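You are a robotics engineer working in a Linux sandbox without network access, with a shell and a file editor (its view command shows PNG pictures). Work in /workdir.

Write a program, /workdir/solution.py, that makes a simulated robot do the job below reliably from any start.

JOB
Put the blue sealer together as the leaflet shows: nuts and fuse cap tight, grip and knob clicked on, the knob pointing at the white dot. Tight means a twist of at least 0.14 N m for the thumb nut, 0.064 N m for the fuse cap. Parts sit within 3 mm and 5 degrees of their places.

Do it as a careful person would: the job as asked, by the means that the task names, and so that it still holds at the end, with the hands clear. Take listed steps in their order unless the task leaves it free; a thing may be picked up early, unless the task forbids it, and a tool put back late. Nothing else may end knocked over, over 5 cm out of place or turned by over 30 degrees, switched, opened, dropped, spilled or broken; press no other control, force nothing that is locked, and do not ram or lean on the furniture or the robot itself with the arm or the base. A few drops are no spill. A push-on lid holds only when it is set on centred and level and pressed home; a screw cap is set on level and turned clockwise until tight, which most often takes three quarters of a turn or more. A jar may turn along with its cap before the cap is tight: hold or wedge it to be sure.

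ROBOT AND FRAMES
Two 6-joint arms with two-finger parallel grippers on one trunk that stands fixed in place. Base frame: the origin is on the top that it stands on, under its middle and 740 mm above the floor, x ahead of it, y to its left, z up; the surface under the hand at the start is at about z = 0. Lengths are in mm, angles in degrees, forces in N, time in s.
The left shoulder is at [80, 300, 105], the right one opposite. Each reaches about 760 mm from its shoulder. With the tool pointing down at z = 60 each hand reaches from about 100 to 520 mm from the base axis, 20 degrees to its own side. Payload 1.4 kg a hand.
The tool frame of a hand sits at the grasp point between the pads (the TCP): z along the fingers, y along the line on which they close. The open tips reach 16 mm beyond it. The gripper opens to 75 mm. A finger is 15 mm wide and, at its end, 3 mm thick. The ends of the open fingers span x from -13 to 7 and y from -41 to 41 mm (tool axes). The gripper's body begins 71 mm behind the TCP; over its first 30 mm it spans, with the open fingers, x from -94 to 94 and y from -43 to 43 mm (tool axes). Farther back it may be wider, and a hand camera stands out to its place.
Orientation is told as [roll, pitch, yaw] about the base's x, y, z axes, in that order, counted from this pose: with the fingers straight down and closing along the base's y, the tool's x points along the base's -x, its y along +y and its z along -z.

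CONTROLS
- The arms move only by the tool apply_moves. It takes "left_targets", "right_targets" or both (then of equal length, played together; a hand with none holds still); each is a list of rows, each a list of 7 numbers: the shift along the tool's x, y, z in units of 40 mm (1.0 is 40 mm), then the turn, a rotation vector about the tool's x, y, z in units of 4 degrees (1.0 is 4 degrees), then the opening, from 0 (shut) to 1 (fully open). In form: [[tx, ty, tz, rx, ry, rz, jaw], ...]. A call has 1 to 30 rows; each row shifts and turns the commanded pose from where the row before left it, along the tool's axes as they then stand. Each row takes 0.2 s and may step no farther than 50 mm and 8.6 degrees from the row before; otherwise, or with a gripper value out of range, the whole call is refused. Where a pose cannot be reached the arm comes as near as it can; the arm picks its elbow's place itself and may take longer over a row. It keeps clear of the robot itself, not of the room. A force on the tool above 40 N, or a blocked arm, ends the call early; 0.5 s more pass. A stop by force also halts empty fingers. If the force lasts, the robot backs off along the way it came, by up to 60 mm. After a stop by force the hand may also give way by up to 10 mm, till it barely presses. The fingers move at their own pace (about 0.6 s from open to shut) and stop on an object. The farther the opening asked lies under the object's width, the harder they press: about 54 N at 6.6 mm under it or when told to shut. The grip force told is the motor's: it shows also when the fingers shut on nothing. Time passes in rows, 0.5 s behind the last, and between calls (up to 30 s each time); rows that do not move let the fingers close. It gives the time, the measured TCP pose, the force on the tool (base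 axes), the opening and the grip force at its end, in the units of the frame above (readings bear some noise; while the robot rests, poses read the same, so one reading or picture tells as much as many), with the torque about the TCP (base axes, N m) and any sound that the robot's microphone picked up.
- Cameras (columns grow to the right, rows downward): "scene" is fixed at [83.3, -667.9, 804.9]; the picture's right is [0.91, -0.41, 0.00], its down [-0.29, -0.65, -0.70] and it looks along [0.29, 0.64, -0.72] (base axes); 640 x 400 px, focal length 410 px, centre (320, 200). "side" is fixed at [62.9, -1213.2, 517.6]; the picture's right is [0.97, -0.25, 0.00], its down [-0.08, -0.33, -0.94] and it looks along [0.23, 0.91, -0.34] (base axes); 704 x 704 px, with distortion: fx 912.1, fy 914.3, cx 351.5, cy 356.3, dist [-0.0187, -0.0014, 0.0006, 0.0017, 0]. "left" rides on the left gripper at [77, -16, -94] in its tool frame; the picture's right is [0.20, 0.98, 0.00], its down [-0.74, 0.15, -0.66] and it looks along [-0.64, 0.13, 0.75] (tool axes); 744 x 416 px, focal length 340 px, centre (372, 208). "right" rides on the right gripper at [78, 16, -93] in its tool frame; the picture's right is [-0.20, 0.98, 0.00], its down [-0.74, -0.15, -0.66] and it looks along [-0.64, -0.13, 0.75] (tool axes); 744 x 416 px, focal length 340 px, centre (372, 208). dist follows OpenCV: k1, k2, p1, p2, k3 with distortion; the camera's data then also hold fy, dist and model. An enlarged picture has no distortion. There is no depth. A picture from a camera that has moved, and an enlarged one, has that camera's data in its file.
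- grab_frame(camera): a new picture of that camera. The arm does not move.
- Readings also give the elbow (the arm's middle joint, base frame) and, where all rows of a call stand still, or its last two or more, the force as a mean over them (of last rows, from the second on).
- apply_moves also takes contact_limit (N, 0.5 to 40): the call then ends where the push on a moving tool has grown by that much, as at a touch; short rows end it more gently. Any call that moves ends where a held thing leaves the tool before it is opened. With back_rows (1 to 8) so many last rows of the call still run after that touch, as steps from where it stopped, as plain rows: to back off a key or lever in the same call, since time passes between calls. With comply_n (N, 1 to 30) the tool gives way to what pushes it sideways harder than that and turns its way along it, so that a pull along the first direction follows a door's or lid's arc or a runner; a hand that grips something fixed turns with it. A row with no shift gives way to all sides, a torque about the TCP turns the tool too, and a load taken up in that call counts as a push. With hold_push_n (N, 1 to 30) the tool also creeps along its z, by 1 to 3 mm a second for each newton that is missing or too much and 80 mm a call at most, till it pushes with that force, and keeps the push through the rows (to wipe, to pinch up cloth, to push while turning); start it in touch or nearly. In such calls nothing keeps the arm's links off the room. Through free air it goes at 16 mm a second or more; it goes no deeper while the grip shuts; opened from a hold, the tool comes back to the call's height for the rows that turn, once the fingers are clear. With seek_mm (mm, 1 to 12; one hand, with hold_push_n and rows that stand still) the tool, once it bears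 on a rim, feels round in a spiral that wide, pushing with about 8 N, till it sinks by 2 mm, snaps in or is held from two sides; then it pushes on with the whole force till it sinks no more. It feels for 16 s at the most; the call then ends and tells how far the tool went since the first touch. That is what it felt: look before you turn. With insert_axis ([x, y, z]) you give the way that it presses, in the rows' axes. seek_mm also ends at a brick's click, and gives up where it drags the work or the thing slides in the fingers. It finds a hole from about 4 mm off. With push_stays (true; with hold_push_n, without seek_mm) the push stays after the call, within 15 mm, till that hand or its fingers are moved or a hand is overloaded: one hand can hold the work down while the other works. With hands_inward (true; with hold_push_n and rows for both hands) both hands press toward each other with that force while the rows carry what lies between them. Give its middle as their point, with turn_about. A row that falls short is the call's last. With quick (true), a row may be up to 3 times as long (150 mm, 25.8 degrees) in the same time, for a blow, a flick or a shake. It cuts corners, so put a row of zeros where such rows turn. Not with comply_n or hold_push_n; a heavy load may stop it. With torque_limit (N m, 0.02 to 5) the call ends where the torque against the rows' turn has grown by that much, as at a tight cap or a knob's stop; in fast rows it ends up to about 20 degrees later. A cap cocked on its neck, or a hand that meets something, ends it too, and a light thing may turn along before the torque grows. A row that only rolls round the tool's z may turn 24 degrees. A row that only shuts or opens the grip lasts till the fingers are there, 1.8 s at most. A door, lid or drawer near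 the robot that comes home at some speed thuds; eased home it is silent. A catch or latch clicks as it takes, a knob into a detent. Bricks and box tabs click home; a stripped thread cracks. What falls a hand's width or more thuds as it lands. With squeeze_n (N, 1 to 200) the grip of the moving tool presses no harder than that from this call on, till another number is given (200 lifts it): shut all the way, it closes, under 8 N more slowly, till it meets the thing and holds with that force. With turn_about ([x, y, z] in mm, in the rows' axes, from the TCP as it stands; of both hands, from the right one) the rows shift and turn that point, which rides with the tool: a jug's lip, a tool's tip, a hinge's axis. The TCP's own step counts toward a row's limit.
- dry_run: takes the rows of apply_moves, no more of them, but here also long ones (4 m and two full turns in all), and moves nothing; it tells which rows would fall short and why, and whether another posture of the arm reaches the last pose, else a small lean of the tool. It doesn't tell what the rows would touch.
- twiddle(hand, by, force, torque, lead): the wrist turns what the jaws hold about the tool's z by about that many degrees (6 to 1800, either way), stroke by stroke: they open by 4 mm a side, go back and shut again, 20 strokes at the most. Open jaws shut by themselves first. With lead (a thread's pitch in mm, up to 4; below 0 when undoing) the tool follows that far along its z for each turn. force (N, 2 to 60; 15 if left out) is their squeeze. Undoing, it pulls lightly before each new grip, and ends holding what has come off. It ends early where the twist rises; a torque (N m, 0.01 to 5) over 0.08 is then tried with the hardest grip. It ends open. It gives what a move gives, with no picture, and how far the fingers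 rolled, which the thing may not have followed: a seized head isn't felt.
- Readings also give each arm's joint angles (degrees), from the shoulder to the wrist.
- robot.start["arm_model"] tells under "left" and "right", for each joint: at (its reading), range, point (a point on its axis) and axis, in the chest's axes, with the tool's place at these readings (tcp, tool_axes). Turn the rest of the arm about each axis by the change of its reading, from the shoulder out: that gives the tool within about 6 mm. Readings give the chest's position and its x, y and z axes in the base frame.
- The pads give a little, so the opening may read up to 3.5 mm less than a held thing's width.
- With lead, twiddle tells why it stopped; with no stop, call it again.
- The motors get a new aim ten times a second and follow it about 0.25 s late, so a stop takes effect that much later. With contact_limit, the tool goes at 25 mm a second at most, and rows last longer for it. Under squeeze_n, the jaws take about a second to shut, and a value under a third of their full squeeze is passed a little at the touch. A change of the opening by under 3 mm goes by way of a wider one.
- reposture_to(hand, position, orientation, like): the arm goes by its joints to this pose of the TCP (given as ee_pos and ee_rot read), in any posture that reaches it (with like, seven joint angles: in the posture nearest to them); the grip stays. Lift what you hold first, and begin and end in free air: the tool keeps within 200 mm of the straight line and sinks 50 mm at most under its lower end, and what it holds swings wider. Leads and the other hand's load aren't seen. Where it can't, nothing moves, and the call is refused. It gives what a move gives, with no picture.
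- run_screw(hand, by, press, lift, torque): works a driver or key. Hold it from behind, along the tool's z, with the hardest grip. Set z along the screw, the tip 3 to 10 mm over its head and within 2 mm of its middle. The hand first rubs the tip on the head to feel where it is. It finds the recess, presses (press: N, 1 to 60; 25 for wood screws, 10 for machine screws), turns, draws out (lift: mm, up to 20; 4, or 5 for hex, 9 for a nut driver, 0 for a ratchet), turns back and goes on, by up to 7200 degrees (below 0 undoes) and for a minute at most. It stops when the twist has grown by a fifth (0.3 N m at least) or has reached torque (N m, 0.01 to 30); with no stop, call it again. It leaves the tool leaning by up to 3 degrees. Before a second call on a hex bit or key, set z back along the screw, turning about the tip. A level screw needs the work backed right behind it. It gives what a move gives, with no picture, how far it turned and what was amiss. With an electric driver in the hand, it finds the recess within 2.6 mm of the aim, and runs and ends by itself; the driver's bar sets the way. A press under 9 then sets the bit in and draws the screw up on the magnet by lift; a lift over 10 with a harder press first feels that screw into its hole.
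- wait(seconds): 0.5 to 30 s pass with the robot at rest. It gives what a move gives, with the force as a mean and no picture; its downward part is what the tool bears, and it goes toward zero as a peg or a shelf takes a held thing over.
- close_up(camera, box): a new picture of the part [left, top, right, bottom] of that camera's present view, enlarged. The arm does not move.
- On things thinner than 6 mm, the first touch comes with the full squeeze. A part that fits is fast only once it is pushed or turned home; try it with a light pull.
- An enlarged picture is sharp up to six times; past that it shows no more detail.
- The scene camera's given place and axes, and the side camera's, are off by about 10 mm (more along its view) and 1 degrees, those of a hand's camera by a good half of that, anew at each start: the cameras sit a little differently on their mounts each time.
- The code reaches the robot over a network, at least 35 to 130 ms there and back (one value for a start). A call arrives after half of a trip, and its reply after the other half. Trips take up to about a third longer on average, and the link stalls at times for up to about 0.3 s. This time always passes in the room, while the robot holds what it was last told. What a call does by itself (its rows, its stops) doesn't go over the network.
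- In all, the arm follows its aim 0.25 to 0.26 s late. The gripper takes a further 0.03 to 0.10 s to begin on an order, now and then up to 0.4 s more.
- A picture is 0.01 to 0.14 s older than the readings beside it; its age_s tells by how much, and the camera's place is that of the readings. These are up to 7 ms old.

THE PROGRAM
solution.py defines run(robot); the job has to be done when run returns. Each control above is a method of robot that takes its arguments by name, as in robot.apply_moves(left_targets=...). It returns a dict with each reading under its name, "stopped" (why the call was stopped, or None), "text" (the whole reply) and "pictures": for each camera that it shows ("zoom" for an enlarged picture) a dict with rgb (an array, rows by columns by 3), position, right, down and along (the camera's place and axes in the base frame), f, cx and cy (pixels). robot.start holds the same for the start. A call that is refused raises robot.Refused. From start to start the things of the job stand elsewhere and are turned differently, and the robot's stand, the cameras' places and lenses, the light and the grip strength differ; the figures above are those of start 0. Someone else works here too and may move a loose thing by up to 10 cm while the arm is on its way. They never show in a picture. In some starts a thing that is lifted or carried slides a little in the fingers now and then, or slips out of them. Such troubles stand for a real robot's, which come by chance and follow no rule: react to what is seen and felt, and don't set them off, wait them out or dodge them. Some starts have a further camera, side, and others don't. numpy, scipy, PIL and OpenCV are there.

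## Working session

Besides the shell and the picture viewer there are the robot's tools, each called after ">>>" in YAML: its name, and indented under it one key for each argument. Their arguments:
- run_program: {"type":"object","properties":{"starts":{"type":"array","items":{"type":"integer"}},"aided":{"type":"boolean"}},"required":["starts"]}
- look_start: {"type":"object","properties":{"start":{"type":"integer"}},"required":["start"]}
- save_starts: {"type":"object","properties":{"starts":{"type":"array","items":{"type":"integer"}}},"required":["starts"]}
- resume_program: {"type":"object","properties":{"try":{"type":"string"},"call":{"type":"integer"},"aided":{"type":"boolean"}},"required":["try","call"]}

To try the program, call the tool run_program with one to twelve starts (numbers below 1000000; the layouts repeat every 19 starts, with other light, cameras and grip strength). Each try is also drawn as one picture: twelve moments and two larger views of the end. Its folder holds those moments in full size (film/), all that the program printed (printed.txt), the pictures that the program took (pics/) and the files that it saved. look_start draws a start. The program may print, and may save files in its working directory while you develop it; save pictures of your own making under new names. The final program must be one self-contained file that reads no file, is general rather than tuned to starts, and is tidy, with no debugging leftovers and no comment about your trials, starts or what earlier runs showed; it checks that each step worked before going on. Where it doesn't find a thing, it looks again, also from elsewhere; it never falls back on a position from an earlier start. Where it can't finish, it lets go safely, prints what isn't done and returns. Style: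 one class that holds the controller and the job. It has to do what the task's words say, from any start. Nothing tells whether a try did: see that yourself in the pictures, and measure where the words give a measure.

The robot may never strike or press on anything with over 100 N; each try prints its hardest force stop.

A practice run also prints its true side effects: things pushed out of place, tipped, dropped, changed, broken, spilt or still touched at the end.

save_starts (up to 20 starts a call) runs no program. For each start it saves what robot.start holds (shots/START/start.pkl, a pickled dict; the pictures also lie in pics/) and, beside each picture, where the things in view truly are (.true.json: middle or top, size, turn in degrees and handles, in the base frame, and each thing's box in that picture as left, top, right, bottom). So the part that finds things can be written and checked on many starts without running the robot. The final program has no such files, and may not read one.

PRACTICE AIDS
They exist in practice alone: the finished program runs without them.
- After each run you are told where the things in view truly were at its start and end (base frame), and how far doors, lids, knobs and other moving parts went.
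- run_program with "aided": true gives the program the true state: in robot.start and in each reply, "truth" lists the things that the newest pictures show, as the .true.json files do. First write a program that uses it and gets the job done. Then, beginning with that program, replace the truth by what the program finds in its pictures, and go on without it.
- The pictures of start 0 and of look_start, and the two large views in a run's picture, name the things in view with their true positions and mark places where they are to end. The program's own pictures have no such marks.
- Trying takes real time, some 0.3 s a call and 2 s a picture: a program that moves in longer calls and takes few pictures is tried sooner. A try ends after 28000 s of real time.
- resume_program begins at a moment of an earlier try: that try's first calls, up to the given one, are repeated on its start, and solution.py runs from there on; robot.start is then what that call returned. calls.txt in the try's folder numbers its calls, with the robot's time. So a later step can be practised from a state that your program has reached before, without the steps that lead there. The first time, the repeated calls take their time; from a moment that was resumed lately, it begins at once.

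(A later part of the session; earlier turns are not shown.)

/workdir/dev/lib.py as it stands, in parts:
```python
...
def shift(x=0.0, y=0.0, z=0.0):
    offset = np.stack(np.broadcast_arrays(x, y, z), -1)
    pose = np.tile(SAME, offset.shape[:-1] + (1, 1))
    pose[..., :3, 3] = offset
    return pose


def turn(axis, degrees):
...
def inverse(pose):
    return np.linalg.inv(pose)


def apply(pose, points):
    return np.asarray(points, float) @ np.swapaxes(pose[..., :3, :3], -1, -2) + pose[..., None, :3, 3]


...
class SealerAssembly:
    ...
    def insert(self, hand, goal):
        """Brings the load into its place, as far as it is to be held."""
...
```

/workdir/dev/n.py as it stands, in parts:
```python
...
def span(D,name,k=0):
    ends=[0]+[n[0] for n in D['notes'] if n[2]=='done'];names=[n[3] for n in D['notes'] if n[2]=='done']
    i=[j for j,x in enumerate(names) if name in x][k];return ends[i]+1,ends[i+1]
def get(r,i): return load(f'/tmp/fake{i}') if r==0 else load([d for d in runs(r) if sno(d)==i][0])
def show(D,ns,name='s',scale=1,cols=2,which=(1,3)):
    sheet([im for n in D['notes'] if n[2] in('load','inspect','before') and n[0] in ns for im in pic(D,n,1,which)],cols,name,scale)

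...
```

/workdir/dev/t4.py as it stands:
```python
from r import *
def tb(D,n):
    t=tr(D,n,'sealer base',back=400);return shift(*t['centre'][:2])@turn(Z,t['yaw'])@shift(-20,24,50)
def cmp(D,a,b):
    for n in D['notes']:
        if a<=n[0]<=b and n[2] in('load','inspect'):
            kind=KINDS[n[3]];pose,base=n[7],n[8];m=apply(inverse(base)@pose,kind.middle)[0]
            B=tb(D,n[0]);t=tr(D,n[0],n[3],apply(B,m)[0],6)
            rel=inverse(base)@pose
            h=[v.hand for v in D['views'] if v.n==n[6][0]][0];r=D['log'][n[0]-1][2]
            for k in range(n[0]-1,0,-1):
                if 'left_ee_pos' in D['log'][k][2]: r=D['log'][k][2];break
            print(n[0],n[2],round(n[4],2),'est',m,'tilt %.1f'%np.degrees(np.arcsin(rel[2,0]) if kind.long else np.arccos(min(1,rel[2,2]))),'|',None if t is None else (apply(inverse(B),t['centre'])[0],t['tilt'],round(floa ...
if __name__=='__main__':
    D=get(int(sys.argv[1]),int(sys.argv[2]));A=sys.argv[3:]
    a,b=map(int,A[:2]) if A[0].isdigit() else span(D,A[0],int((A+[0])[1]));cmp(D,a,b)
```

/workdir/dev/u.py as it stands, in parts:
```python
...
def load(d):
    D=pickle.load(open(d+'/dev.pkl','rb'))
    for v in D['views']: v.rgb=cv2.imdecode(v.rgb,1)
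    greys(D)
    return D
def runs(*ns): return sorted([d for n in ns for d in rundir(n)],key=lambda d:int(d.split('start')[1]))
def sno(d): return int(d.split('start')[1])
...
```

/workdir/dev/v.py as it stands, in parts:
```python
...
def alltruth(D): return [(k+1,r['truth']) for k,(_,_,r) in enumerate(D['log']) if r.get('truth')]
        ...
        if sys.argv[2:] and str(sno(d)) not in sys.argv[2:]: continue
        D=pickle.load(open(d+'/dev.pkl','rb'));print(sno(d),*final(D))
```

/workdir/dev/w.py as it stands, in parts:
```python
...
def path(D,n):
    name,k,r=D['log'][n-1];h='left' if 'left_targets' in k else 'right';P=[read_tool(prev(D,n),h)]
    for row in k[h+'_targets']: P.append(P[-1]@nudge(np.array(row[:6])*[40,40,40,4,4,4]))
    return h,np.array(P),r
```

```bash
cd /workdir/dev; export OMP_NUM_THREADS=1; python n.py 22 27 340 460 | cut -c1-200; echo; python n.py 22 27 1190 1330 | cut -c1-200
```

```text
341 555 stroke 30 0.04 20.6 [-1.   0.2 14.1]
345 564 stroke 30 0.02 20.6 [ 1.2 -0.3 13.5]
349 573 stroke 30 0.05 20.5 [ 0.5 -0.3 13.4]
353 581 stroke 30 0.08 20.8 [-0.3 -0.1 12.9]
357 590 stroke 30 0.0 20.7 [ 1.4 -0.2 12.1]
361 599 stroke 30 0.05 20.6 [ 0.9 -0.3 12.3]
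365 608 stroke 30 0.03 20.3 [-0.6 -0.  11.5]
369 617 stroke 30 0.02 20.4 [-0.1  0.3 11.3]
373 626 stroke 30 0.02 20.5 [ 1.3 -0.4 10.1]
377 635 stroke 30 0.15 20.8 [ 0.3 -0.1  9.2]
382 645 stroke 30 0.0 0.0 [-1.9  7.3 15.9]
385 651 setback Setback('the fingers lost the thumb nut')
396 663 inspect thumb nut 0.9 [-0.  -0.3 -0.1 -0.8  0.   0.1] [0.81, 0.83]
396 663 strokes left 31 [ 9.7 10.1]
401 673 inspect thumb nut 0.81 [-0.1 -0.1 -0.3 -0.1 -0.1  0. ] [0.69]
   arr | 3.9 1.5 1.2
410 689 stroke 30 0.02 0.0 [-15.2   5.6  13.3]
413 694 setback Setback('the fingers lost the thumb nut')
424 706 inspect thumb nut 0.89 [ 0.3 -0.5  0.1 -0.8 -0.4 -0.3] [0.83, 0.82]
424 706 strokes left 31 [9.6 9.9]
429 716 inspect thumb nut 0.83 [-0.  -0.1 -0.3 -0.1 -0.1 -0. ] [0.75]
   arr | 4.3 0.9
436 727 stroke 3 -0.03 21.0 [ 1.3  0.4 10.9] ft hand): the torque grew by the amount 
448 738 tight [0.0, 0.12, 0.16, 0.23, 0.21, 0.31, 0.25, 0.22, 0.3, 0.34]
454 743 inspect thumb nut 0.87 [ 0.1 -0.1  0.1  0.1 -0.1  0. ] [0.78]
454 743 done thumb nut True
456 748 examined strip cover [0.8] [525.3 560.7   8.7] [ 0. -0.  1.]
456 748 plan strip cover left 9.07 False False 0.96 True
458 757 before strip cover 0.87 [ 1.6 -0.7  0.3  0.3 -0.8 -0.3] 458

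   arr 1.8 1.1 0.8
1196 1788 load pressure arm 0.66 [-2.1  1.4 -0.1 -0.1 -0.2  0.5] [0.44, 0.52]
    miss [26.6  2.7] [-2.7  0.1 26.4  0.1 -0.1  0.1]
   arr | 1.6 1.5 0.9
1203 1794 load pressure arm 0.68 [-0.5  0.1 -0.   0.   0.  -0. ] [0.34, 0.54]
    miss [27.3  2.5] [-0.6  1.5 26.8  0.1  0.2  0.4]
1208 1798 load pressure arm 0.75 [ 3.3  0.5  0.4  0.  -0.1 -0.1] [0.41, 0.58]
    miss [17.3  3.7] [ 3.5 -0.5 17.3 -0.2 -0.   0.2]
1213 1801 load pressure arm 0.74 [-0.3  0.5 -0.2  0.   0.1 -0.1] [0.59, 0.56]
    miss [18.9  3.3] [ 3.  -0.6 15.9  0.7 -1.2  0.3]
1219 1811 load pressure arm 0.72 [-0.2  0.5 -0.   0.  -0.  -0.1] [0.44, 0.56]
    miss [18.3  2. ] [ 1.6 -0.6 16.4  0.1 -0.8  0.2]
1225 1821 load pressure arm 0.73 [ 0.1  0.6  0.1  0.   0.1 -0.2] [0.48, 0.58]
    miss [18.3  2.5] [ 1.4 -0.8 16.3  0.2 -0.8  0.5]
   arr | 0.7
1231 1825 load pressure arm 0.67 [-0.7  0.6  0.1 -0.   0.1  0.3] [0.57, 0.53]
    miss [26.4  2. ] [ 0.4 -0.3 26.2 -0.1 -0.1 -0.7]
   arr | 1.4 1.7 1.1 0.3
1239 1833 load pressure arm 0.65 [ 5.1  1.1  0.4 -0.1 -0.1  0.4] [0.53, 0.54]
    miss [26.4  4.6] [ 4.6 -0.3 26.4  0.1  0.  -0. ]
   arr | 0.7
1244 1837 load pressure arm 0.63 [ 0.2  1.4  0.6 -0.1  0.3  0.4] [0.43, 0.52]
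    miss [25.6  0.9] [ 0.9  0.  25.4 -0.  -0.1 -0. ]
1249 1840 load pressure arm 0.71 [-0.1  0.6  0.1  0.  -0.3 -0.1] [0.57, 0.56]
    miss [18.2  2.4] [ 0.5 -0.6 17.7 -0.2  0.2  0.7]
1254 1844 load pressure arm 0.72 [ 0.4  0.3 -0.3 -0.   0.1  0.1] [0.62, 0.54]
    miss [16.7  2.3] [ 2.3  0.4 13.9  0.4 -1.1  0. ]
1260 1853 load pressure arm 0.73 [-1.   0.5 -0.2  0.  -0.1 -0.2] [0.6, 0.58]
    miss [11.5  3.5] [-2.6 -1.3 11.2 -0.2  0.1  0.4]
1265 1857 load pressure arm 0.73 [ 0.1  0.2  0.5  0.   0.4 -0.1] [0.47, 0.6]
    miss [8.3 2.6] [-2.4 -0.3  6.6  0.  -0.7  0.3]
1271 1866 load pressure arm 0.72 [ 0.1  0.5 -0.4  0.   0.1 -0.1] [0.66, 0.61]
    miss [8.6 2.8] [-2.4 -1.4  8.   0.4 -0.2  0.1]
1271 1866 setback Setback('the pressure arm does not go in')
1280 1886 examined pressure arm [0.72, 0.56] [204.   99.5  23. ] [-0.  0.  1.]
1280 1886 plan pressure arm left 2.24 True False 0.99 False
1282 1890 before pressure arm 0.78 [ 1.2 -0.  -0.1 -0.2 -0.2 -0.8] 1282
   arr | 5.8 0.9
1287 1897 gripped pressure arm 27.3 [ 0.1 -0.8  0.1 -0.  -0.  -0.1]
1295 1907 load pressure arm 0.86 [ 0.1 -0.2 -1.7  0.   0.1 -0.1] [0.77, 0.75]
    miss [42.6  2.5] [ 1.6  0.5 40.3  0.2 -0.9  0.6]
   arr | 5.2 2.0 1.8 2.6 1.7 1.3
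1305 1918 load pressure arm 0.87 [-0.4  0.3 -0.1  0.   0.2 -0.2] [0.85, 0.76]
    miss [26.8  1.7] [-1.  -1.1 26.8 -0.3 -0.   0.1]
   arr | 1.6 1.2 1.4 1.0
1313 1926 load pressure arm 0.86 [ 0.1  0.1 -0.6  0.   0.5 -0.2] [0.79, 0.76]
    miss [26.   1.6] [-0.1 -0.9 26.   0.   0.  -0.3]
   arr | 1.0 1.0 1.6 1.2 0.8
1322 1936 load pressure arm 0.88 [ 0.1  0.1 -0.   0.1 -0.1 -0.3] [0.46, 0.77]
    miss [26.7  1. ] [ 0.2 -0.5 26.4  0.1  0.1  0.2]
1327 1940 load pressure arm 0.82 [-0.3 -0.   0.1  0.1  0.2 -0.4] [0.55, 0.76]
    miss [16.3  0.5] [-0.1  0.1 16.  -0.1 -0.1 -0.1]
```

```bash
cd /workdir/dev; export OMP_NUM_THREADS=1; python n.py 22 30 1400 1700 | cut -c1-200
```

```text
    miss [34.3  1.5] [-34.3  -1.1  -0.9  -0.    0.3   0.1]
    miss [23.7  1.3] [-23.7  -1.2  -0.1  -0.5   0.1   0.3]
    miss [13.1  0.7] [-13.1  -0.4  -0.5  -0.4   0.2   0. ]
    miss [8.3 1.4] [-8.3 -0.5 -0.2 -0.2  1.2 -0.3]
    miss [2.2 0.7] [-2.2 -0.5 -0.5 -0.7  0.   0.1]
1422 2115 inspect hinge pin 0.37 [ 0.8 -0.2 -0.5 -0.  -0.1  0. ] [-0.05, 0.56]
1422 2115 done hinge pin True
1429 2130 inspect pressure arm 0.78 [-0.3 -0.  -0.5 -0.1  0.   0.2] [0.46, 0.43]
1432 2141 examined palm grip [0.73] [ 50.2 158.9  13.2] [0. 0. 1.]
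1432 2141 plan palm grip left 1.58 True False 0.99 False
1434 2145 before palm grip 0.94 [ 1.6  1.8  0.1  0.  -0.1 -0.4] 1434
   arr | 3.2 1.7 1.3
1440 2155 gripped palm grip 0.0 [  3.4  -0.7 -17.2   0.1   1.   -0.2]
1440 2155 setback Setback('the palm grip was not caught')
1446 2166 inspect pressure arm 0.83 [-0.1  0.4 -0.3 -0.   0.1  0.3] [0.44, 0.35]
1455 2190 guess palm grip
1455 2190 examined palm grip [0.67] [ 48.8 164.6  13. ] [0. 0. 1.]
1455 2190 plan palm grip left 2.23 True False 0.98 False
1458 2200 before palm grip 0.94 [-1.4 -0.1  0.1  0.  -0.1 -0.4] 1458
1459 2202 setback Setback('the left arm was stopped: out of reach')
1465 2212 inspect pressure arm 0.8 [ 0.   0.5 -0.5  0.3  0.1  0.3] [0.35, 0.48]
1470 2226 guess palm grip
1470 2226 examined palm grip [0.64] [ 47.7 165.7  13. ] [0. 0. 1.]
1470 2226 plan palm grip left 3.06 True False 0.94 False
1472 2233 before palm grip 0.82 [-0.8  1.   0.1  0.1  0.  -0.2] 1472
   arr | 4.0 3.3 3.3 3.1 3.1 3.4
1481 2247 gripped palm grip 0.0 [  3.8  -1.1 -16.3   0.    1.2   1.1]
1481 2247 setback Setback('the palm grip was not caught')
1482 2252 setback Setback('the left arm was stopped: out of reach')
1485 2267 setback Setback('the right arm was stopped: out of reach')
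1492 2278 inspect pressure arm 0.82 [-0.2  0.   0.7  0.   0.   0.2] [0.54, 0.44]
1501 2307 guess palm grip
1501 2307 examined palm grip [0.95] [ 61.1 167.2  13. ] [0. 0. 1.]
1501 2307 plan palm grip left 2.91 True False 0.98 False
1503 2312 before palm grip 0.91 [-1.  -0.   0.1  0.  -0.2 -0. ] 1503
   arr | 3.3 1.6 0.9
1509 2322 table 0.04 0.06
   arr | 0.2
1513 2330 gripped palm grip 38.0 [ 0.7 -1.4 -0.4 -0.   0.  -0.1]
1521 2342 load palm grip 0.76 [ 0.2 -0.2 -1.8 -0.   0.6 -0. ] [0.55, 0.73]
    miss [29.9 10.1] [ 9.3 -3.9 29.9  0.1  0.7  0.1]
   arr | 8.2 0.8
1527 2347 load palm grip 0.59 [ 0.  -0.2 -0.   0.   0.3  0. ] [0.24, 0.58]
    miss [13.7  1.4] [-0.9  1.  13.7  0.2  0.4 -0.1]
   arr | 0.9 0.7
1533 2352 load palm grip 0.56 [-1.1 -0.2 -0.3  0.  -2.   0. ] [0.65, 0.38]
    miss [15.2  1.5] [ 1.5  0.4 15.2  0.1 -2.   0.2]
   arr | 1.2 0.9 0.3
1540 2358 load palm grip 0.59 [ 0.1 -0.1 -0.1  0.1 -0.  -0. ] [0.63, 0.29]
    miss [14.   0.5] [-0.5  0.  14.  -0.2 -0.1  0. ]
1545 2361 load palm grip 0.53 [ 0.2 -0.1 -0.   0.   1.9  0. ] [0.65, 0.12]
    miss [9.3 1.9] [-1.7 -0.9  9.3 -0.1  3.   0.1]
1551 2370 load palm grip 0.5 [ 2.7  0.3 -2.9  0.1  6.7  0. ] [0.6, 0.27]
    miss [4.3 3. ] [-3.  -0.5  4.3 -0.   7.  -0. ]
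1556 2373 load palm grip 0.57 [ 0.6 -0.2 -1.2  0.1  1.2  0. ] [0.53, 0.34]
    miss [5.7 3.9] [-3.9 -0.7  5.7 -0.4  2.5 -0.2]
1562 2382 load palm grip 0.51 [ 0.6 -0.1 -0.5 -0.   2.6  0. ] [0.6, 0.29]
    miss [5.9 4.8] [-4.7 -0.7  5.9 -0.7  3.6 -0.1]
   arr | 0.7
1568 2386 load palm grip 0.49 [-0.   0.3  0.2  0.1 -1.4  0. ] [0.44, 0.3]
    miss [14.4  1.4] [-1.4  0.4 14.4 -0.3 -1.3 -0.2]
   arr | 1.0 0.9
1574 2390 load palm grip 0.46 [ 0.4  0.3 -0.5  0.1  0.3  0. ] [0.48, 0.3]
    miss [15.1  0.7] [-0.1 -0.7 15.1 -0.   0.2 -0. ]
1579 2394 load palm grip 0.52 [-3.4 -0.1  3.4  0.1 -4.1  0. ] [0.49, 0.46]
    miss [11.2  3.4] [ 3.  -1.7 11.2 -1.1 -3.3  0.2]
1585 2404 load palm grip 0.49 [ 3.3  0.2 -3.9  0.1  4.6  0. ] [0.59, 0.31]
    miss [7.7 4.9] [-4.9 -0.   7.7  0.1  5.   0.4]
1590 2407 load palm grip 0.5 [-0.4  0.1  0.6  0.   1.3  0. ] [0.66, 0.23]
    miss [5.7 5.1] [-5.1 -0.6  5.7 -0.2  3.2  0.2]
1596 2416 load palm grip 0.52 [-0.3 -0.   0.2 -0.   0.9 -0. ] [0.61, 0.25]
    miss [6.  5.3] [-5.1 -1.2  6.  -1.   2.  -0.2]
1596 2416 setback Setback('the palm grip does not go in')
1610 2443 inspect pressure arm 0.82 [-0.8  0.3  0.4  0.2 -0.3 -0.4] [0.74, 0.44]
1613 2452 examined palm grip [0.92] [277.4 444.1  13.1] [-0. -0.  1.]
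1613 2452 plan palm grip left 1.7 True False 0.98 False
1615 2456 before palm grip 0.85 [-0.2 -1.1  0.   0.1 -0.2  0.1] 1615
   arr | 4.8 0.7
1620 2465 table -2.12 0.03
   arr | 0.5
1624 2472 gripped palm grip 37.8 [-0.7  1.4  1.1 -0.2  0.2 -0.1]
1632 2482 load palm grip 0.46 [ 0.  -0.4 -0.3 -0.  -3.1 -0. ] [0.55, 0.28]
    miss [31.9 10.4] [-8.9  5.3 31.9  0.3 -3.   1.6]
   arr | 7.6 1.6 0.8
1639 2489 load palm grip 0.75 [ 0.1 -0.2 -0.5  0.1  3.8 -0. ] [0.47, 0.91]
    miss [15.8  1.7] [ 1.5 -0.8 15.8  0.1  3.6 -0.1]
   arr | 1.5 0.9
1645 2493 load palm grip 0.7 [-0.3 -0.  -0.2  0.1 -0.1 -0. ] [0.63, 0.92]
    miss [14.9  0.8] [ 0.3  0.7 14.9  0.3 -0.1 -0. ]
1650 2497 load palm grip 0.55 [  4.1  -0.2  -3.3  -0.  -10.8   0. ] [0.63, 0.4]
    miss [4.5 2.5] [ -2.5  -0.3   4.5  -0.3 -10.5   0.1]
1652 2501 press 5 [0.6 0.6 8.2] [-0.1  0.1 -3.7 -0.8 -0.6 -0.2]
1653 2502 press 10 [2.5 0.  9.3] [ 0.4  0.4 -3.2 -1.2 -0.9 -0.1]
1654 2503 press 15 [ 1.1 -0.7 11.9] [ 1.1  0.7 -2.7 -1.5 -1.2 -0.2]
1655 2504 press 20 [ 0.6 -0.4 12.2] [ 0.1 -0.2 -2.1 -2.  -1.6 -0. ]
1656 2505 press 25 [ 0.1 -0.1 13.1] [ 0.9  0.3 -1.9 -2.4 -1.9 -0.1]
1657 2506 press 30 [ 0.8 -0.5 15.5] [ 0.7  0.1 -1.4 -2.8 -2.1 -0.1]
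1658 2507 press 35 [ 0.  -1.1 17.8] [ 1.   0.2 -1.  -3.2 -2.3 -0.1]
1659 2508 press 40 [ 0.2 -1.8 19.5] [ 1.2  0.  -0.6 -3.4 -2.5 -0.1]
1660 2510 press 45 [-0.2 -0.9 20.6] [ 1.2 -0.2 -0.3 -3.8 -2.8 -0. ]
1661 2510 press 50 [-1.1 -2.1 22.6] [ 1.8  0.1  0.4 -4.2 -2.9 -0.1]
1662 2512 press 55 [-0.4 -1.2 23.9] [ 2.2 -0.1  1.5 -4.3 -2.9 -0. ]
1663 2512 press 60 [-1.5 -2.  24.2] [ 2.9 -0.6  2.2 -4.7 -3.  -0.1]
1664 2514 press 65 [-1.5 -2.1 26.4] [ 3.3 -0.4  2.8 -5.  -3.2 -0.2]
1665 2514 press 70 [-1.4 -1.8 27.5] [ 2.9 -0.5  5.1 -5.1 -3.3 -0.1]
1666 2516 press 75 [-2.  -3.  29.5] [ 2.9 -0.2  7.6 -5.3 -3.4 -0.1]
1675 2522 inspect palm grip 0.73 [ 0.4  2.6  1.4  0.1  0.8 -0.8] [0.64, 0.59]
1675 2522 done palm grip True
```

```bash
cd /workdir/dev; export OMP_NUM_THREADS=1; cat v.py; cat > /tmp/a.py <<'E'
import sys; sys.path.insert(0,'/workdir/dev')
from n import *
for d in runs(22):
    D=pickle.load(open(d+'/dev.pkl','rb'))
    try: a,b=span(D,'palm')
    except: continue
    print(sno(d),[(n[3],round(n[4][2]),round(n[5][2],1),n[6] and n[6][:14]) for n in D['notes'] if n[2]=='press' and a<=n[0]<=b])
    print('    ',[(round(n[3],1),round(n[4],1),round(n[5][4],1)) for n in D['notes'] if n[2]=='misses' and a<=n[0]<=b][-4:],[(i,r.get('heard')) for i,(_,k,r) in enumerate(D['log'],1) if a<=i<=b and r.get('heard')])
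E
python /tmp/a.py; python v.py 022 30
```

```text
from t4 import *
# last truth of every part, in the base frame, against its goal
def alltruth(D): return [(k+1,r['truth']) for k,(_,_,r) in enumerate(D['log']) if r.get('truth')]
def final(D,upto=1e9):
    T=[t for t in alltruth(D) if t[0]<=upto];out=[]
    for kind,goal in STEPS:
        best=None
        for n,things in T[::-1]:
            b=[t for t in things if t['name']=='sealer base']
            if not b: continue
            B=shift(*b[0]['centre'][:2])@turn(Z,b[0]['yaw'])@shift(-20,24,50)
            want=apply(goal,kind.middle)[0]
            c=[(apply(inverse(B),t['centre'])[0]-want,t) for t in things if t['name']==kind.name]
            c=[x for x in c if length(x[0])<24]
            if c: d,t=min(c,key=lambda x:length(x[0]));best=(n,d,t,b[0]);break
        if best:
            n,d,t,b=best;yaw=(t['yaw']-b['yaw']-yaw_of(goal)+(kind.period or 1)/2)%(kind.period or 1)-(kind.period or 1)/2
            out.append(f"{kind.name.split()[-1]}[{d[0]:.1f},{d[1]:.1f},{d[2]:.1f}]"+(f"y{yaw:.0f}" if kind.period and abs(yaw)>1 else '')+(f"t{t['tilt']}" if t['tilt']>1 else ''))
        else: out.append(kind.name.split()[-1]+'?')
    return out
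if __name__=='__main__':
    for d in runs(int(sys.argv[1])):
        if sys.argv[2:] and str(sno(d)) not in sys.argv[2:]: continue
        D=pickle.load(open(d+'/dev.pkl','rb'));print(sno(d),*final(D))
19 [(5, 3, np.float64(0.1), 'snap')]
     [(np.float64(15.4), np.float64(1.6), np.float64(0.2)), (np.float64(13.6), np.float64(0.6), np.float64(-0.2)), (np.float64(5.0), np.float64(0.3), np.float64(-0.2)), (np.float64(0.4), np.float64(0.7), np.float64(-0.4))] [(1286, 'snap')]
20 [(5, 4, np.float64(0.2), 'snap')]
     [(np.float64(27.6), np.float64(4.3), np.float64(2.3)), (np.float64(15.8), np.float64(1.1), np.float64(0.5)), (np.float64(14.1), np.float64(0.2), np.float64(0.0)), (np.float64(3.1), np.float64(0.2), np.float64(0.9))] [(1162, 'snap')]
22 []
     [(np.float64(14.7), np.float64(1.1), np.float64(-0.0)), (np.float64(14.6), np.float64(0.4), np.float64(0.1)), (np.float64(7.8), np.float64(2.2), np.float64(0.5)), (np.float64(5.5), np.float64(2.2), np.float64(0.7))] [(1221, 'snap')]
24 [(5, 3, np.float64(0.5), 'snap')]
     [(np.float64(36.8), np.float64(1.9), np.float64(-0.0)), (np.float64(13.2), np.float64(1.3), np.float64(0.5)), (np.float64(13.1), np.float64(0.4), np.float64(0.2)), (np.float64(3.0), np.float64(0.9), np.float64(-0.4))] [(1391, 'snap')]
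25 [(5, 2, np.float64(2.4), None), (10, 6, np.float64(4.2), 'snap')]
     [(np.float64(34.6), np.float64(1.3), np.float64(-0.1)), (np.float64(15.4), np.float64(0.2), np.float64(-0.0)), (np.float64(0.9), np.float64(0.6), np.float64(0.3))] [(1498, 'snap')]
27 [(5, 2, np.float64(0.8), 'snap')]
     [(np.float64(34.3), np.float64(2.9), np.float64(-1.4)), (np.float64(13.9), np.float64(0.6), np.float64(0.5)), (np.float64(1.4), np.float64(0.1), np.float64(0.2))] [(1478, 'snap')]
30 [(5, 8, np.float64(-3.7), None), (10, 9, np.float64(-3.2), None), (15, 12, np.float64(-2.7), None), (20, 12, np.float64(-2.1), None), (25, 13, np.float64(-1.9), None), (30, 16, np.float64(-1.4), None), (35, 18, np.float64(-1.0), None), (40, 20, np.float64(-0.6), None), (45, 21, np.float64(-0.3), None), (50, 23, np.float64(0.4), None), (55, 24, np.float64(1.5), None), (60, 24, np.float64(2.2), None), (65, 26, np.float64(2.8), None), (70, 28, np.float64(5.1), None), (75, 30, np.float64(7.6), None)]
     [(np.float64(31.9), np.float64(10.4), np.float64(-3.0)), (np.float64(15.8), np.float64(1.7), np.float64(3.6)), (np.float64(14.9), np.float64(0.8), np.float64(-0.1)), (np.float64(4.5), np.float64(2.5), np.float64(-10.5))] []
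30 bar[0.6,0.7,0.0] element[0.6,0.7,0.0] nut[0.6,0.3,0.0] nut[0.5,1.1,0.0] cover[-0.4,0.6,-0.5] strip[0.1,1.2,1.0] strip[1.0,1.2,1.0] nut[1.1,0.2,1.0] nut[0.0,1.2,1.0] fuse[0.6,1.6,0.0] knob[-0.3,0.6,0.6] cap[-0.4,0.6,0.9] arm[-0.5,1.9,0.1] pin[-0.2,-4.8,0.3]y90t167 grip[-0.0,4.8,1.1]
```

```bash
cd /workdir/dev; export OMP_NUM_THREADS=1; cat > /tmp/a.py <<'E'
import sys; sys.path.insert(0,'/workdir/dev')
from v import *
D=get(22,30)
for n,things in alltruth(D):
    if n<1420: continue
    b=[t for t in things if t['name']=='sealer base']
    if not b: continue
    B=shift(*b[0]['centre'][:2])@turn(Z,b[0]['yaw'])@shift(-20,24,50)
    o=[(t['name'].split()[-1],apply(inverse(B),t['centre'])[0].round(1).tolist(),t['yaw']-b[0]['yaw'],t['tilt']) for t in things if t['name'] in('palm grip','pressure arm','hinge pin')]
    if n>1515 and n%3==0 or n>1640: print(n,b[0]['centre'],b[0]['yaw'],b[0]['tilt'],o)
show(D,[1540,1551,1645,1650,1675],cols=2,scale=0.8)
E
python /tmp/a.py | cut -c1-220; tail -30 /workdir/runs/022_start30/printed.txt | cut -c1-300
```

```text
1518 [405.0, 331.0, 45.0] -91.0 0 [('arm', [13.6, 0.9, 40.0], 0.0, 0), ('pin', [145.8, -8.8, 28.0], 180.0, 178), ('grip', [-117.4, -2.4, 97.0], 73.0, 1)]
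1521 [405.0, 331.0, 45.0] -91.0 0 [('arm', [13.6, 0.9, 40.0], 0.0, 0), ('pin', [145.8, -8.8, 28.0], 180.0, 178), ('grip', [-117.4, -2.4, 97.0], 73.0, 1)]
1524 [405.0, 331.0, 45.0] -91.0 0 [('arm', [13.6, 0.9, 40.0], 0.0, 0), ('pin', [145.8, -8.8, 28.0], 180.0, 178), ('grip', [-106.5, 0.8, 81.0], 72.0, 0)]
1527 [405.0, 331.0, 45.0] -91.0 0 [('arm', [13.6, 0.9, 40.0], 0.0, 0), ('pin', [145.8, -8.8, 28.0], 180.0, 178), ('grip', [-106.5, 0.8, 80.0], 72.0, 0)]
1530 [405.0, 331.0, 45.0] -91.0 0 [('arm', [13.6, 0.9, 40.0], 0.0, 0), ('pin', [145.8, -8.8, 28.0], 180.0, 178), ('grip', [-107.5, 0.8, 82.0], 73.0, 0)]
1533 [405.0, 331.0, 45.0] -91.0 0 [('arm', [13.6, 0.9, 40.0], 0.0, 0), ('pin', [145.8, -8.8, 28.0], 180.0, 178), ('grip', [-107.5, 0.8, 82.0], 73.0, 0)]
1536 [405.0, 331.0, 45.0] -91.0 0 [('arm', [13.6, 0.9, 40.0], 0.0, 0), ('pin', [145.8, -8.8, 28.0], 180.0, 178), ('grip', [-106.5, 1.8, 81.0], 73.0, 2)]
1539 [405.0, 331.0, 45.0] -91.0 0 [('arm', [13.6, 0.9, 40.0], 0.0, 0), ('pin', [145.8, -8.8, 28.0], 180.0, 178), ('grip', [-106.5, 1.8, 81.0], 73.0, 2)]
1542 [405.0, 331.0, 45.0] -91.0 0 [('arm', [13.6, 0.9, 40.0], -1.0, 1), ('pin', [144.8, -10.8, 28.0], 179.0, 173), ('grip', [-107.5, 2.8, 76.0], 73.0, 3)]
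1545 [405.0, 331.0, 45.0] -91.0 0 [('arm', [13.6, 0.9, 40.0], -1.0, 0), ('pin', [144.8, -10.8, 28.0], 179.0, 174), ('grip', [-107.5, 2.8, 76.0], 73.0, 3)]
1548 [405.0, 331.0, 45.0] -91.0 0 [('arm', [13.6, 0.9, 40.0], -1.0, 0), ('pin', [145.8, -10.8, 28.0], 180.0, 176), ('grip', [-108.5, 1.8, 68.0], 72.0, 0)]
1551 [405.0, 331.0, 45.0] -91.0 0 [('arm', [13.6, 0.9, 40.0], -1.0, 0), ('pin', [145.8, -10.8, 28.0], 180.0, 176), ('grip', [-108.5, 2.8, 68.0], 72.0, 0)]
1554 [405.0, 331.0, 45.0] -91.0 0 [('arm', [13.6, 0.9, 40.0], -1.0, 0), ('pin', [145.8, -10.8, 28.0], 180.0, 176), ('grip', [-107.5, 2.8, 68.0], 72.0, 6)]
1557 [405.0, 331.0, 45.0] -91.0 0 [('arm', [12.6, 0.9, 40.0], -1.0, 0), ('pin', [145.8, -10.8, 28.0], 180.0, 175), ('grip', [-107.5, 2.8, 68.0], 73.0, 7)]
1560 [405.0, 331.0, 45.0] -91.0 0 [('arm', [12.6, 0.9, 40.0], -1.0, 0), ('pin', [144.8, -9.8, 28.0], 180.0, 172), ('grip', [-107.5, 2.8, 68.0], 73.0, 7)]
1563 [405.0, 331.0, 45.0] -91.0 0 [('arm', [12.6, 0.9, 40.0], -1.0, 0), ('pin', [145.8, -9.8, 28.0], 180.0, 172), ('grip', [-107.5, 3.8, 74.0], 73.0, 7)]
1566 [405.0, 331.0, 45.0] -91.0 0 [('arm', [12.6, 0.9, 40.0], -1.0, 0), ('pin', [144.8, -9.8, 28.0], 180.0, 172), ('grip', [-108.5, 0.8, 77.0], 73.0, 11)]
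1569 [405.0, 331.0, 45.0] -91.0 0 [('arm', [12.6, 0.9, 40.0], -1.0, 0), ('pin', [144.8, -9.8, 28.0], 180.0, 172), ('grip', [-110.5, 0.7, 77.0], 73.0, 9)]
1572 [405.0, 331.0, 45.0] -91.0 0 [('arm', [12.6, 0.9, 40.0], -1.0, 0), ('pin', [144.8, -9.8, 28.0], 180.0, 172), ('grip', [-110.5, 0.7, 77.0], 73.0, 9)]
1575 [405.0, 331.0, 45.0] -91.0 0 [('arm', [12.6, 0.9, 40.0], -1.0, 1), ('pin', [144.8, -10.8, 28.0], 179.0, 178), ('grip', [-110.5, 0.7, 76.0], 73.0, 9)]
1578 [405.0, 331.0, 45.0] -91.0 0 [('arm', [12.6, 0.9, 40.0], -1.0, 0), ('pin', [144.8, -10.8, 28.0], 179.0, 178), ('grip', [-110.5, 0.7, 76.0], 73.0, 9)]
1581 [405.0, 331.0, 45.0] -91.0 0 [('arm', [12.6, 0.9, 40.0], -1.0, 0), ('pin', [144.8, -10.8, 28.0], 180.0, 172), ('grip', [-107.5, 2.8, 69.0], 73.0, 5)]
1584 [405.0, 331.0, 45.0] -91.0 0 [('arm', [12.6, 0.9, 40.0], -1.0, 0), ('pin', [144.8, -10.8, 28.0], 180.0, 172), ('grip', [-107.5, 2.8, 69.0], 73.0, 5)]
1587 [405.0, 331.0, 45.0] -91.0 0 [('arm', [12.6, 0.9, 40.0], -1.0, 1), ('pin', [144.8, -10.8, 28.0], 179.0, 175), ('grip', [-107.5, 3.8, 68.0], 73.0, 8)]
1590 [405.0, 331.0, 45.0] -91.0 0 [('arm', [12.6, 0.9, 40.0], -1.0, 1), ('pin', [144.8, -10.8, 28.0], 179.0, 175), ('grip', [-107.5, 3.8, 68.0], 73.0, 8)]
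1593 [405.0, 331.0, 45.0] -91.0 0 [('arm', [12.6, 0.9, 40.0], -1.0, 0), ('pin', [144.8, -10.8, 28.0], 180.0, 173), ('grip', [-107.5, 3.8, 68.0], 73.0, 10)]
1596 [405.0, 331.0, 45.0] -91.0 0 [('arm', [12.6, 0.9, 40.0], -1.0, 0), ('pin', [144.8, -10.8, 28.0], 180.0, 173), ('grip', [-107.5, 3.8, 68.0], 73.0, 10)]
1599 [405.0, 331.0, 45.0] -91.0 0 [('arm', [12.6, 0.9, 40.0], -1.0, 0), ('pin', [144.8, -10.8, 28.0], 180.0, 171), ('grip', [-107.5, 4.8, 96.0], 73.0, 10)]
1602 [405.0, 331.0, 45.0] -91.0 0 [('arm', [12.6, 0.9, 40.0], -1.0, 0), ('pin', [144.8, -10.8, 28.0], 180.0, 171), ('grip', [-88.8, -150.9, -37.0], 3.0, 0)]
1605 [405.0, 331.0, 45.0] -91.0 0 [('arm', [12.6, 0.9, 40.0], -1.0, 0), ('pin', [144.8, -10.8, 28.0], 180.0, 171), ('grip', [-89.8, -152.9, -37.0], 3.0, 0)]
1608 [405.0, 331.0, 45.0] -91.0 0 [('arm', [12.6, 0.9, 40.0], -1.0, 0), ('pin', [144.8, -10.8, 28.0], 180.0, 171), ('grip', [-89.8, -152.9, -37.0], 3.0, 0)]
1611 [405.0, 331.0, 45.0] -91.0 0 [('arm', [12.6, 0.9, 40.0], -1.0, 0), ('pin', [144.8, -10.8, 28.0], 180.0, 171), ('grip', [-89.8, -152.9, -37.0], 3.0, 0)]
1614 [405.0, 331.0, 45.0] -91.0 0 [('arm', [12.6, 0.9, 40.0], -1.0, 0), ('pin', [144.8, -10.8, 28.0], 180.0, 171), ('grip', [-89.8, -152.9, -37.0], 3.0, 0)]
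1617 [405.0, 331.0, 45.0] -91.0 0 [('arm', [12.6, 0.9, 40.0], -1.0, 0), ('pin', [144.8, -10.8, 28.0], 180.0, 171), ('grip', [-89.8, -152.9, -37.0], 3.0, 0)]
1620 [405.0, 331.0, 45.0] -91.0 0 [('arm', [12.6, 0.9, 40.0], -1.0, 0), ('pin', [144.8, -10.8, 28.0], 180.0, 171), ('grip', [-89.8, -152.9, -37.0], 3.0, 0)]
1623 [405.0, 331.0, 45.0] -91.0 0 [('arm', [12.6, 0.9, 40.0], -1.0, 0), ('pin', [144.8, -10.8, 28.0], 180.0, 171), ('grip', [-89.8, -152.9, -37.0], 3.0, 0)]
1626 [405.0, 331.0, 45.0] -91.0 0 [('arm', [12.6, 0.9, 40.0], -1.0, 0), ('pin', [144.8, -10.8, 28.0], 180.0, 171), ('grip', [-90.8, -153.0, 1.0], 3.0, 0)]
1629 [405.0, 331.0, 45.0] -91.0 0 [('arm', [12.6, 0.9, 40.0], -1.0, 0), ('pin', [144.8, -10.8, 28.0], 180.0, 171), ('grip', [-118.4, -2.4, 98.0], 270.0, 1)]
1632 [405.0, 331.0, 45.0] -91.0 0 [('arm', [12.6, 0.9, 40.0], -1.0, 0), ('pin', [144.8, -10.8, 28.0], 180.0, 171), ('grip', [-118.4, -2.4, 98.0], 270.0, 1)]
1635 [405.0, 331.0, 45.0] -91.0 0 [('arm', [12.6, 0.9, 40.0], -1.0, 0), ('pin', [144.8, -10.8, 28.0], 180.0, 171), ('grip', [-107.5, 3.8, 82.0], 268.0, 3)]
1638 [405.0, 331.0, 45.0] -91.0 0 [('arm', [12.6, 0.9, 40.0], -1.0, 0), ('pin', [144.8, -10.8, 28.0], 180.0, 171), ('grip', [-107.5, 3.8, 82.0], 268.0, 3)]
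1641 [405.0, 331.0, 45.0] -91.0 0 [('arm', [12.6, 0.9, 40.0], -1.0, 0), ('pin', [144.8, -10.8, 28.0], 180.0, 171), ('grip', [-109.5, 2.7, 81.0], 268.0, 1)]
1642 [405.0, 331.0, 45.0] -91.0 0 [('arm', [12.6, 0.9, 40.0], -1.0, 0), ('pin', [144.8, -10.8, 28.0], 180.0, 171), ('grip', [-109.5, 2.7, 81.0], 268.0, 1)]
1643 [405.0, 331.0, 45.0] -91.0 0 [('arm', [12.6, 0.9, 40.0], -1.0, 0), ('pin', [144.8, -10.8, 28.0], 180.0, 171), ('grip', [-109.5, 2.7, 81.0], 268.0, 1)]
1644 [405.0, 331.0, 45.0] -91.0 0 [('arm', [12.6, 0.9, 40.0], -1.0, 0), ('pin', [144.8, -10.8, 28.0], 180.0, 171), ('grip', [-109.5, 2.7, 81.0], 268.0, 0)]
1645 [405.0, 331.0, 45.0] -91.0 0 [('arm', [12.6, 0.9, 40.0], -1.0, 0), ('pin', [144.8, -10.8, 28.0], 180.0, 171), ('grip', [-109.5, 2.7, 81.0], 268.0, 0)]
1646 [405.0, 331.0, 45.0] -91.0 0 [('arm', [12.6, 0.9, 40.0], -1.0, 0), ('pin', [144.8, -10.8, 28.0], 180.0, 171), ('grip', [-108.5, 2.8, 68.0], 269.0, 0)]
1647 [405.0, 331.0, 45.0] -91.0 0 [('arm', [12.6, 0.9, 40.0], -1.0, 0), ('pin', [144.8, -10.8, 28.0], 180.0, 171), ('grip', [-108.5, 2.8, 68.0], 269.0, 0)]
1648 [405.0, 331.0, 45.0] -91.0 0 [('arm', [12.6, 0.9, 40.0], -1.0, 0), ('pin', [144.8, -10.8, 28.0], 180.0, 171), ('grip', [-108.5, 2.8, 68.0], 269.0, 0)]
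1649 [405.0, 331.0, 45.0] -91.0 0 [('arm', [12.6, 0.9, 40.0], -1.0, 0), ('pin', [144.8, -10.8, 28.0], 180.0, 171), ('grip', [-108.5, 2.8, 68.0], 269.0, 0)]
1650 [405.0, 331.0, 45.0] -91.0 0 [('arm', [12.6, 0.9, 40.0], -1.0, 0), ('pin', [144.8, -10.8, 28.0], 180.0, 171), ('grip', [-108.5, 2.8, 68.0], 269.0, 0)]
1651 [405.0, 331.0, 45.0] -91.0 0 [('arm', [12.5, 1.9, 40.0], -1.0, 2), ('pin', [144.8, -10.8, 28.0], 179.0, 176), ('grip', [-107.5, 5.8, 68.0], 269.0, 10)]
1652 [405.0, 331.0, 45.0] -91.0 0 [('arm', [12.5, 1.9, 40.0], -1.0, 2), ('pin', [144.8, -9.8, 28.0], 180.0, 175), ('grip', [-107.5, 5.8, 68.0], 269.0, 10)]
1653 [405.0, 331.0, 45.0] -91.0 0 [('arm', [12.5, 1.9, 40.0], -1.0, 2), ('pin', [144.8, -9.8, 29.0], 180.0, 175), ('grip', [-107.5, 5.8, 67.0], 269.0, 9)]
1654 [405.0, 331.0, 45.0] -91.0 0 [('arm', [12.5, 1.9, 40.0], -1.0, 3), ('pin', [144.8, -9.8, 29.0], 180.0, 175), ('grip', [-107.5, 5.8, 67.0], 269.0, 9)]
1655 [405.0, 331.0, 45.0] -91.0 0 [('arm', [12.5, 1.9, 40.0], -1.0, 3), ('pin', [144.8, -9.8, 29.0], 180.0, 175), ('grip', [-107.5, 5.8, 67.0], 269.0, 9)]
1656 [405.0, 331.0, 45.0] -91.0 0 [('arm', [12.5, 1.9, 40.0], -1.0, 2), ('pin', [144.8, -9.8, 29.0], 180.0, 174), ('grip', [-107.5, 5.8, 67.0], 269.0, 8)]
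1657 [405.0, 331.0, 45.0] -91.0 0 [('arm', [12.5, 1.9, 40.0], -1.0, 2), ('pin', [144.8, -9.8, 29.0], 180.0, 174), ('grip', [-107.5, 5.8, 67.0], 269.0, 8)]
1658 [405.0, 331.0, 45.0] -91.0 0 [('arm', [12.5, 1.9, 40.0], -1.0, 2), ('pin', [144.8, -9.8, 29.0], 180.0, 173), ('grip', [-107.5, 5.8, 67.0], 269.0, 8)]
1659 [405.0, 331.0, 45.0] -91.0 0 [('arm', [12.5, 1.9, 40.0], -1.0, 1), ('pin', [144.8, -9.8, 29.0], 180.0, 173), ('grip', [-107.5, 5.8, 67.0], 269.0, 8)]
1660 [405.0, 331.0, 45.0] -91.0 0 [('arm', [12.5, 1.9, 40.0], -1.0, 1), ('pin', [144.8, -9.8, 29.0], 180.0, 173), ('grip', [-107.5, 5.8, 67.0], 269.0, 8)]
1661 [405.0, 331.0, 45.0] -91.0 0 [('arm', [12.5, 1.9, 40.0], -1.0, 1), ('pin', [144.8, -9.8, 29.0], 180.0, 173), ('grip', [-107.5, 5.8, 67.0], 269.0, 8)]
1662 [405.0, 331.0, 45.0] -91.0 0 [('arm', [12.5, 1.9, 40.0], -1.0, 1), ('pin', [144.8, -9.8, 29.0], 180.0, 173), ('grip', [-107.5, 5.8, 67.0], 269.0, 7)]
1663 [405.0, 331.0, 45.0] -91.0 0 [('arm', [12.5, 1.9, 40.0], -1.0, 1), ('pin', [144.8, -9.8, 29.0], 180.0, 173), ('grip', [-107.5, 5.8, 67.0], 269.0, 8)]
1664 [405.0, 331.0, 45.0] -91.0 0 [('arm', [12.5, 1.9, 40.0], -1.0, 1), ('pin', [144.8, -9.8, 29.0], 180.0, 173), ('grip', [-107.5, 5.8, 67.0], 269.0, 7)]
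1665 [405.0, 331.0, 45.0] -91.0 0 [('arm', [12.5, 1.9, 40.0], -1.0, 0), ('pin', [144.8, -9.8, 29.0], 180.0, 172), ('grip', [-107.5, 5.8, 67.0], 269.0, 7)]
1666 [405.0, 331.0, 45.0] -91.0 0 [('arm', [12.5, 1.9, 40.0], -1.0, 0), ('pin', [144.8, -10.8, 29.0], 180.0, 172), ('grip', [-107.5, 5.8, 67.0], 269.0, 7)]
1667 [405.0, 331.0, 45.0] -91.0 0 [('arm', [12.5, 2.9, 40.0], -1.0, 0), ('pin', [144.8, -10.8, 28.0], 180.0, 171), ('grip', [-107.5, 5.8, 67.0], 269.0, 7)]
1668 [405.0, 331.0, 45.0] -91.0 0 [('arm', [12.5, 1.9, 40.0], -1.0, 0), ('pin', [144.8, -10.8, 28.0], 180.0, 167), ('grip', [-108.5, 4.8, 67.0], 268.0, 0)]
1669 [405.0, 331.0, 45.0] -91.0 0 [('arm', [12.5, 1.9, 40.0], -1.0, 0), ('pin', [144.8, -10.8, 28.0], 180.0, 167), ('grip', [-108.5, 4.8, 67.0], 268.0, 0)]
1670 [405.0, 331.0, 45.0] -91.0 0 [('arm', [12.5, 1.9, 40.0], -1.0, 0), ('pin', [144.8, -10.8, 28.0], 180.0, 167), ('grip', [-108.5, 4.8, 67.0], 268.0, 0)]
1671 [405.0, 331.0, 45.0] -91.0 0 [('arm', [12.5, 1.9, 40.0], -1.0, 0), ('pin', [144.8, -10.8, 28.0], 180.0, 167), ('grip', [-108.5, 4.8, 67.0], 268.0, 0)]
1672 [405.0, 331.0, 45.0] -91.0 0 [('arm', [12.5, 1.9, 40.0], -1.0, 0), ('pin', [144.8, -10.8, 28.0], 180.0, 167), ('grip', [-108.5, 4.8, 67.0], 268.0, 0)]
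1673 [405.0, 331.0, 45.0] -91.0 0 [('arm', [12.5, 1.9, 40.0], -1.0, 0), ('pin', [144.8, -10.8, 28.0], 180.0, 167), ('grip', [-108.5, 4.8, 67.0], 268.0, 0)]
1674 [405.0, 331.0, 45.0] -91.0 0 [('arm', [12.5, 1.9, 40.0], -1.0, 0), ('pin', [144.8, -10.8, 28.0], 180.0, 167), ('grip', [-108.5, 4.8, 67.0], 268.0, 0)]
1675 [405.0, 331.0, 45.0] -91.0 0 [('arm', [12.5, 1.9, 40.0], -1.0, 0), ('pin', [144.8, -10.8, 28.0], 180.0, 167), ('grip', [-108.5, 4.8, 67.0], 268.0, 0)]
1676 [405.0, 331.0, 45.0] -91.0 0 [('arm', [12.5, 1.9, 40.0], -1.0, 0), ('pin', [144.8, -10.8, 28.0], 180.0, 167), ('grip', [-108.5, 4.8, 67.0], 268.0, 0)]
1677 [405.0, 331.0, 45.0] -91.0 0 [('arm', [12.5, 1.9, 40.0], -1.0, 0), ('pin', [144.8, -10.8, 28.0], 180.0, 167), ('grip', [-108.5, 4.8, 67.0], 268.0, 0)]
Setback: the clamp strip was not caught
Setback: the clamp strip slipped out of the right hand
Setback: the clamp strip was not caught
Setback: the right arm was stopped: out of reach
Setback: the thumb nut does not go in
Setback: the palm grip was not caught
Setback: the left arm was stopped: out of reach
Setback: the palm grip was not caught
Setback: the left arm was stopped: out of reach
Setback: the right arm was stopped: out of reach
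Setback: the palm grip does not go in
The sealer is put together.
bar77 element60 nut186 nut225 cover64 strip61 strip99 nut179 nut177 fuse51 knob59 cap126 arm55 pin86 grip88
sim 2529 cpu 351 real 4118 {'apply_moves': 2686, 'grab_frame': 372, 'close_up': 321} calls 1677
```

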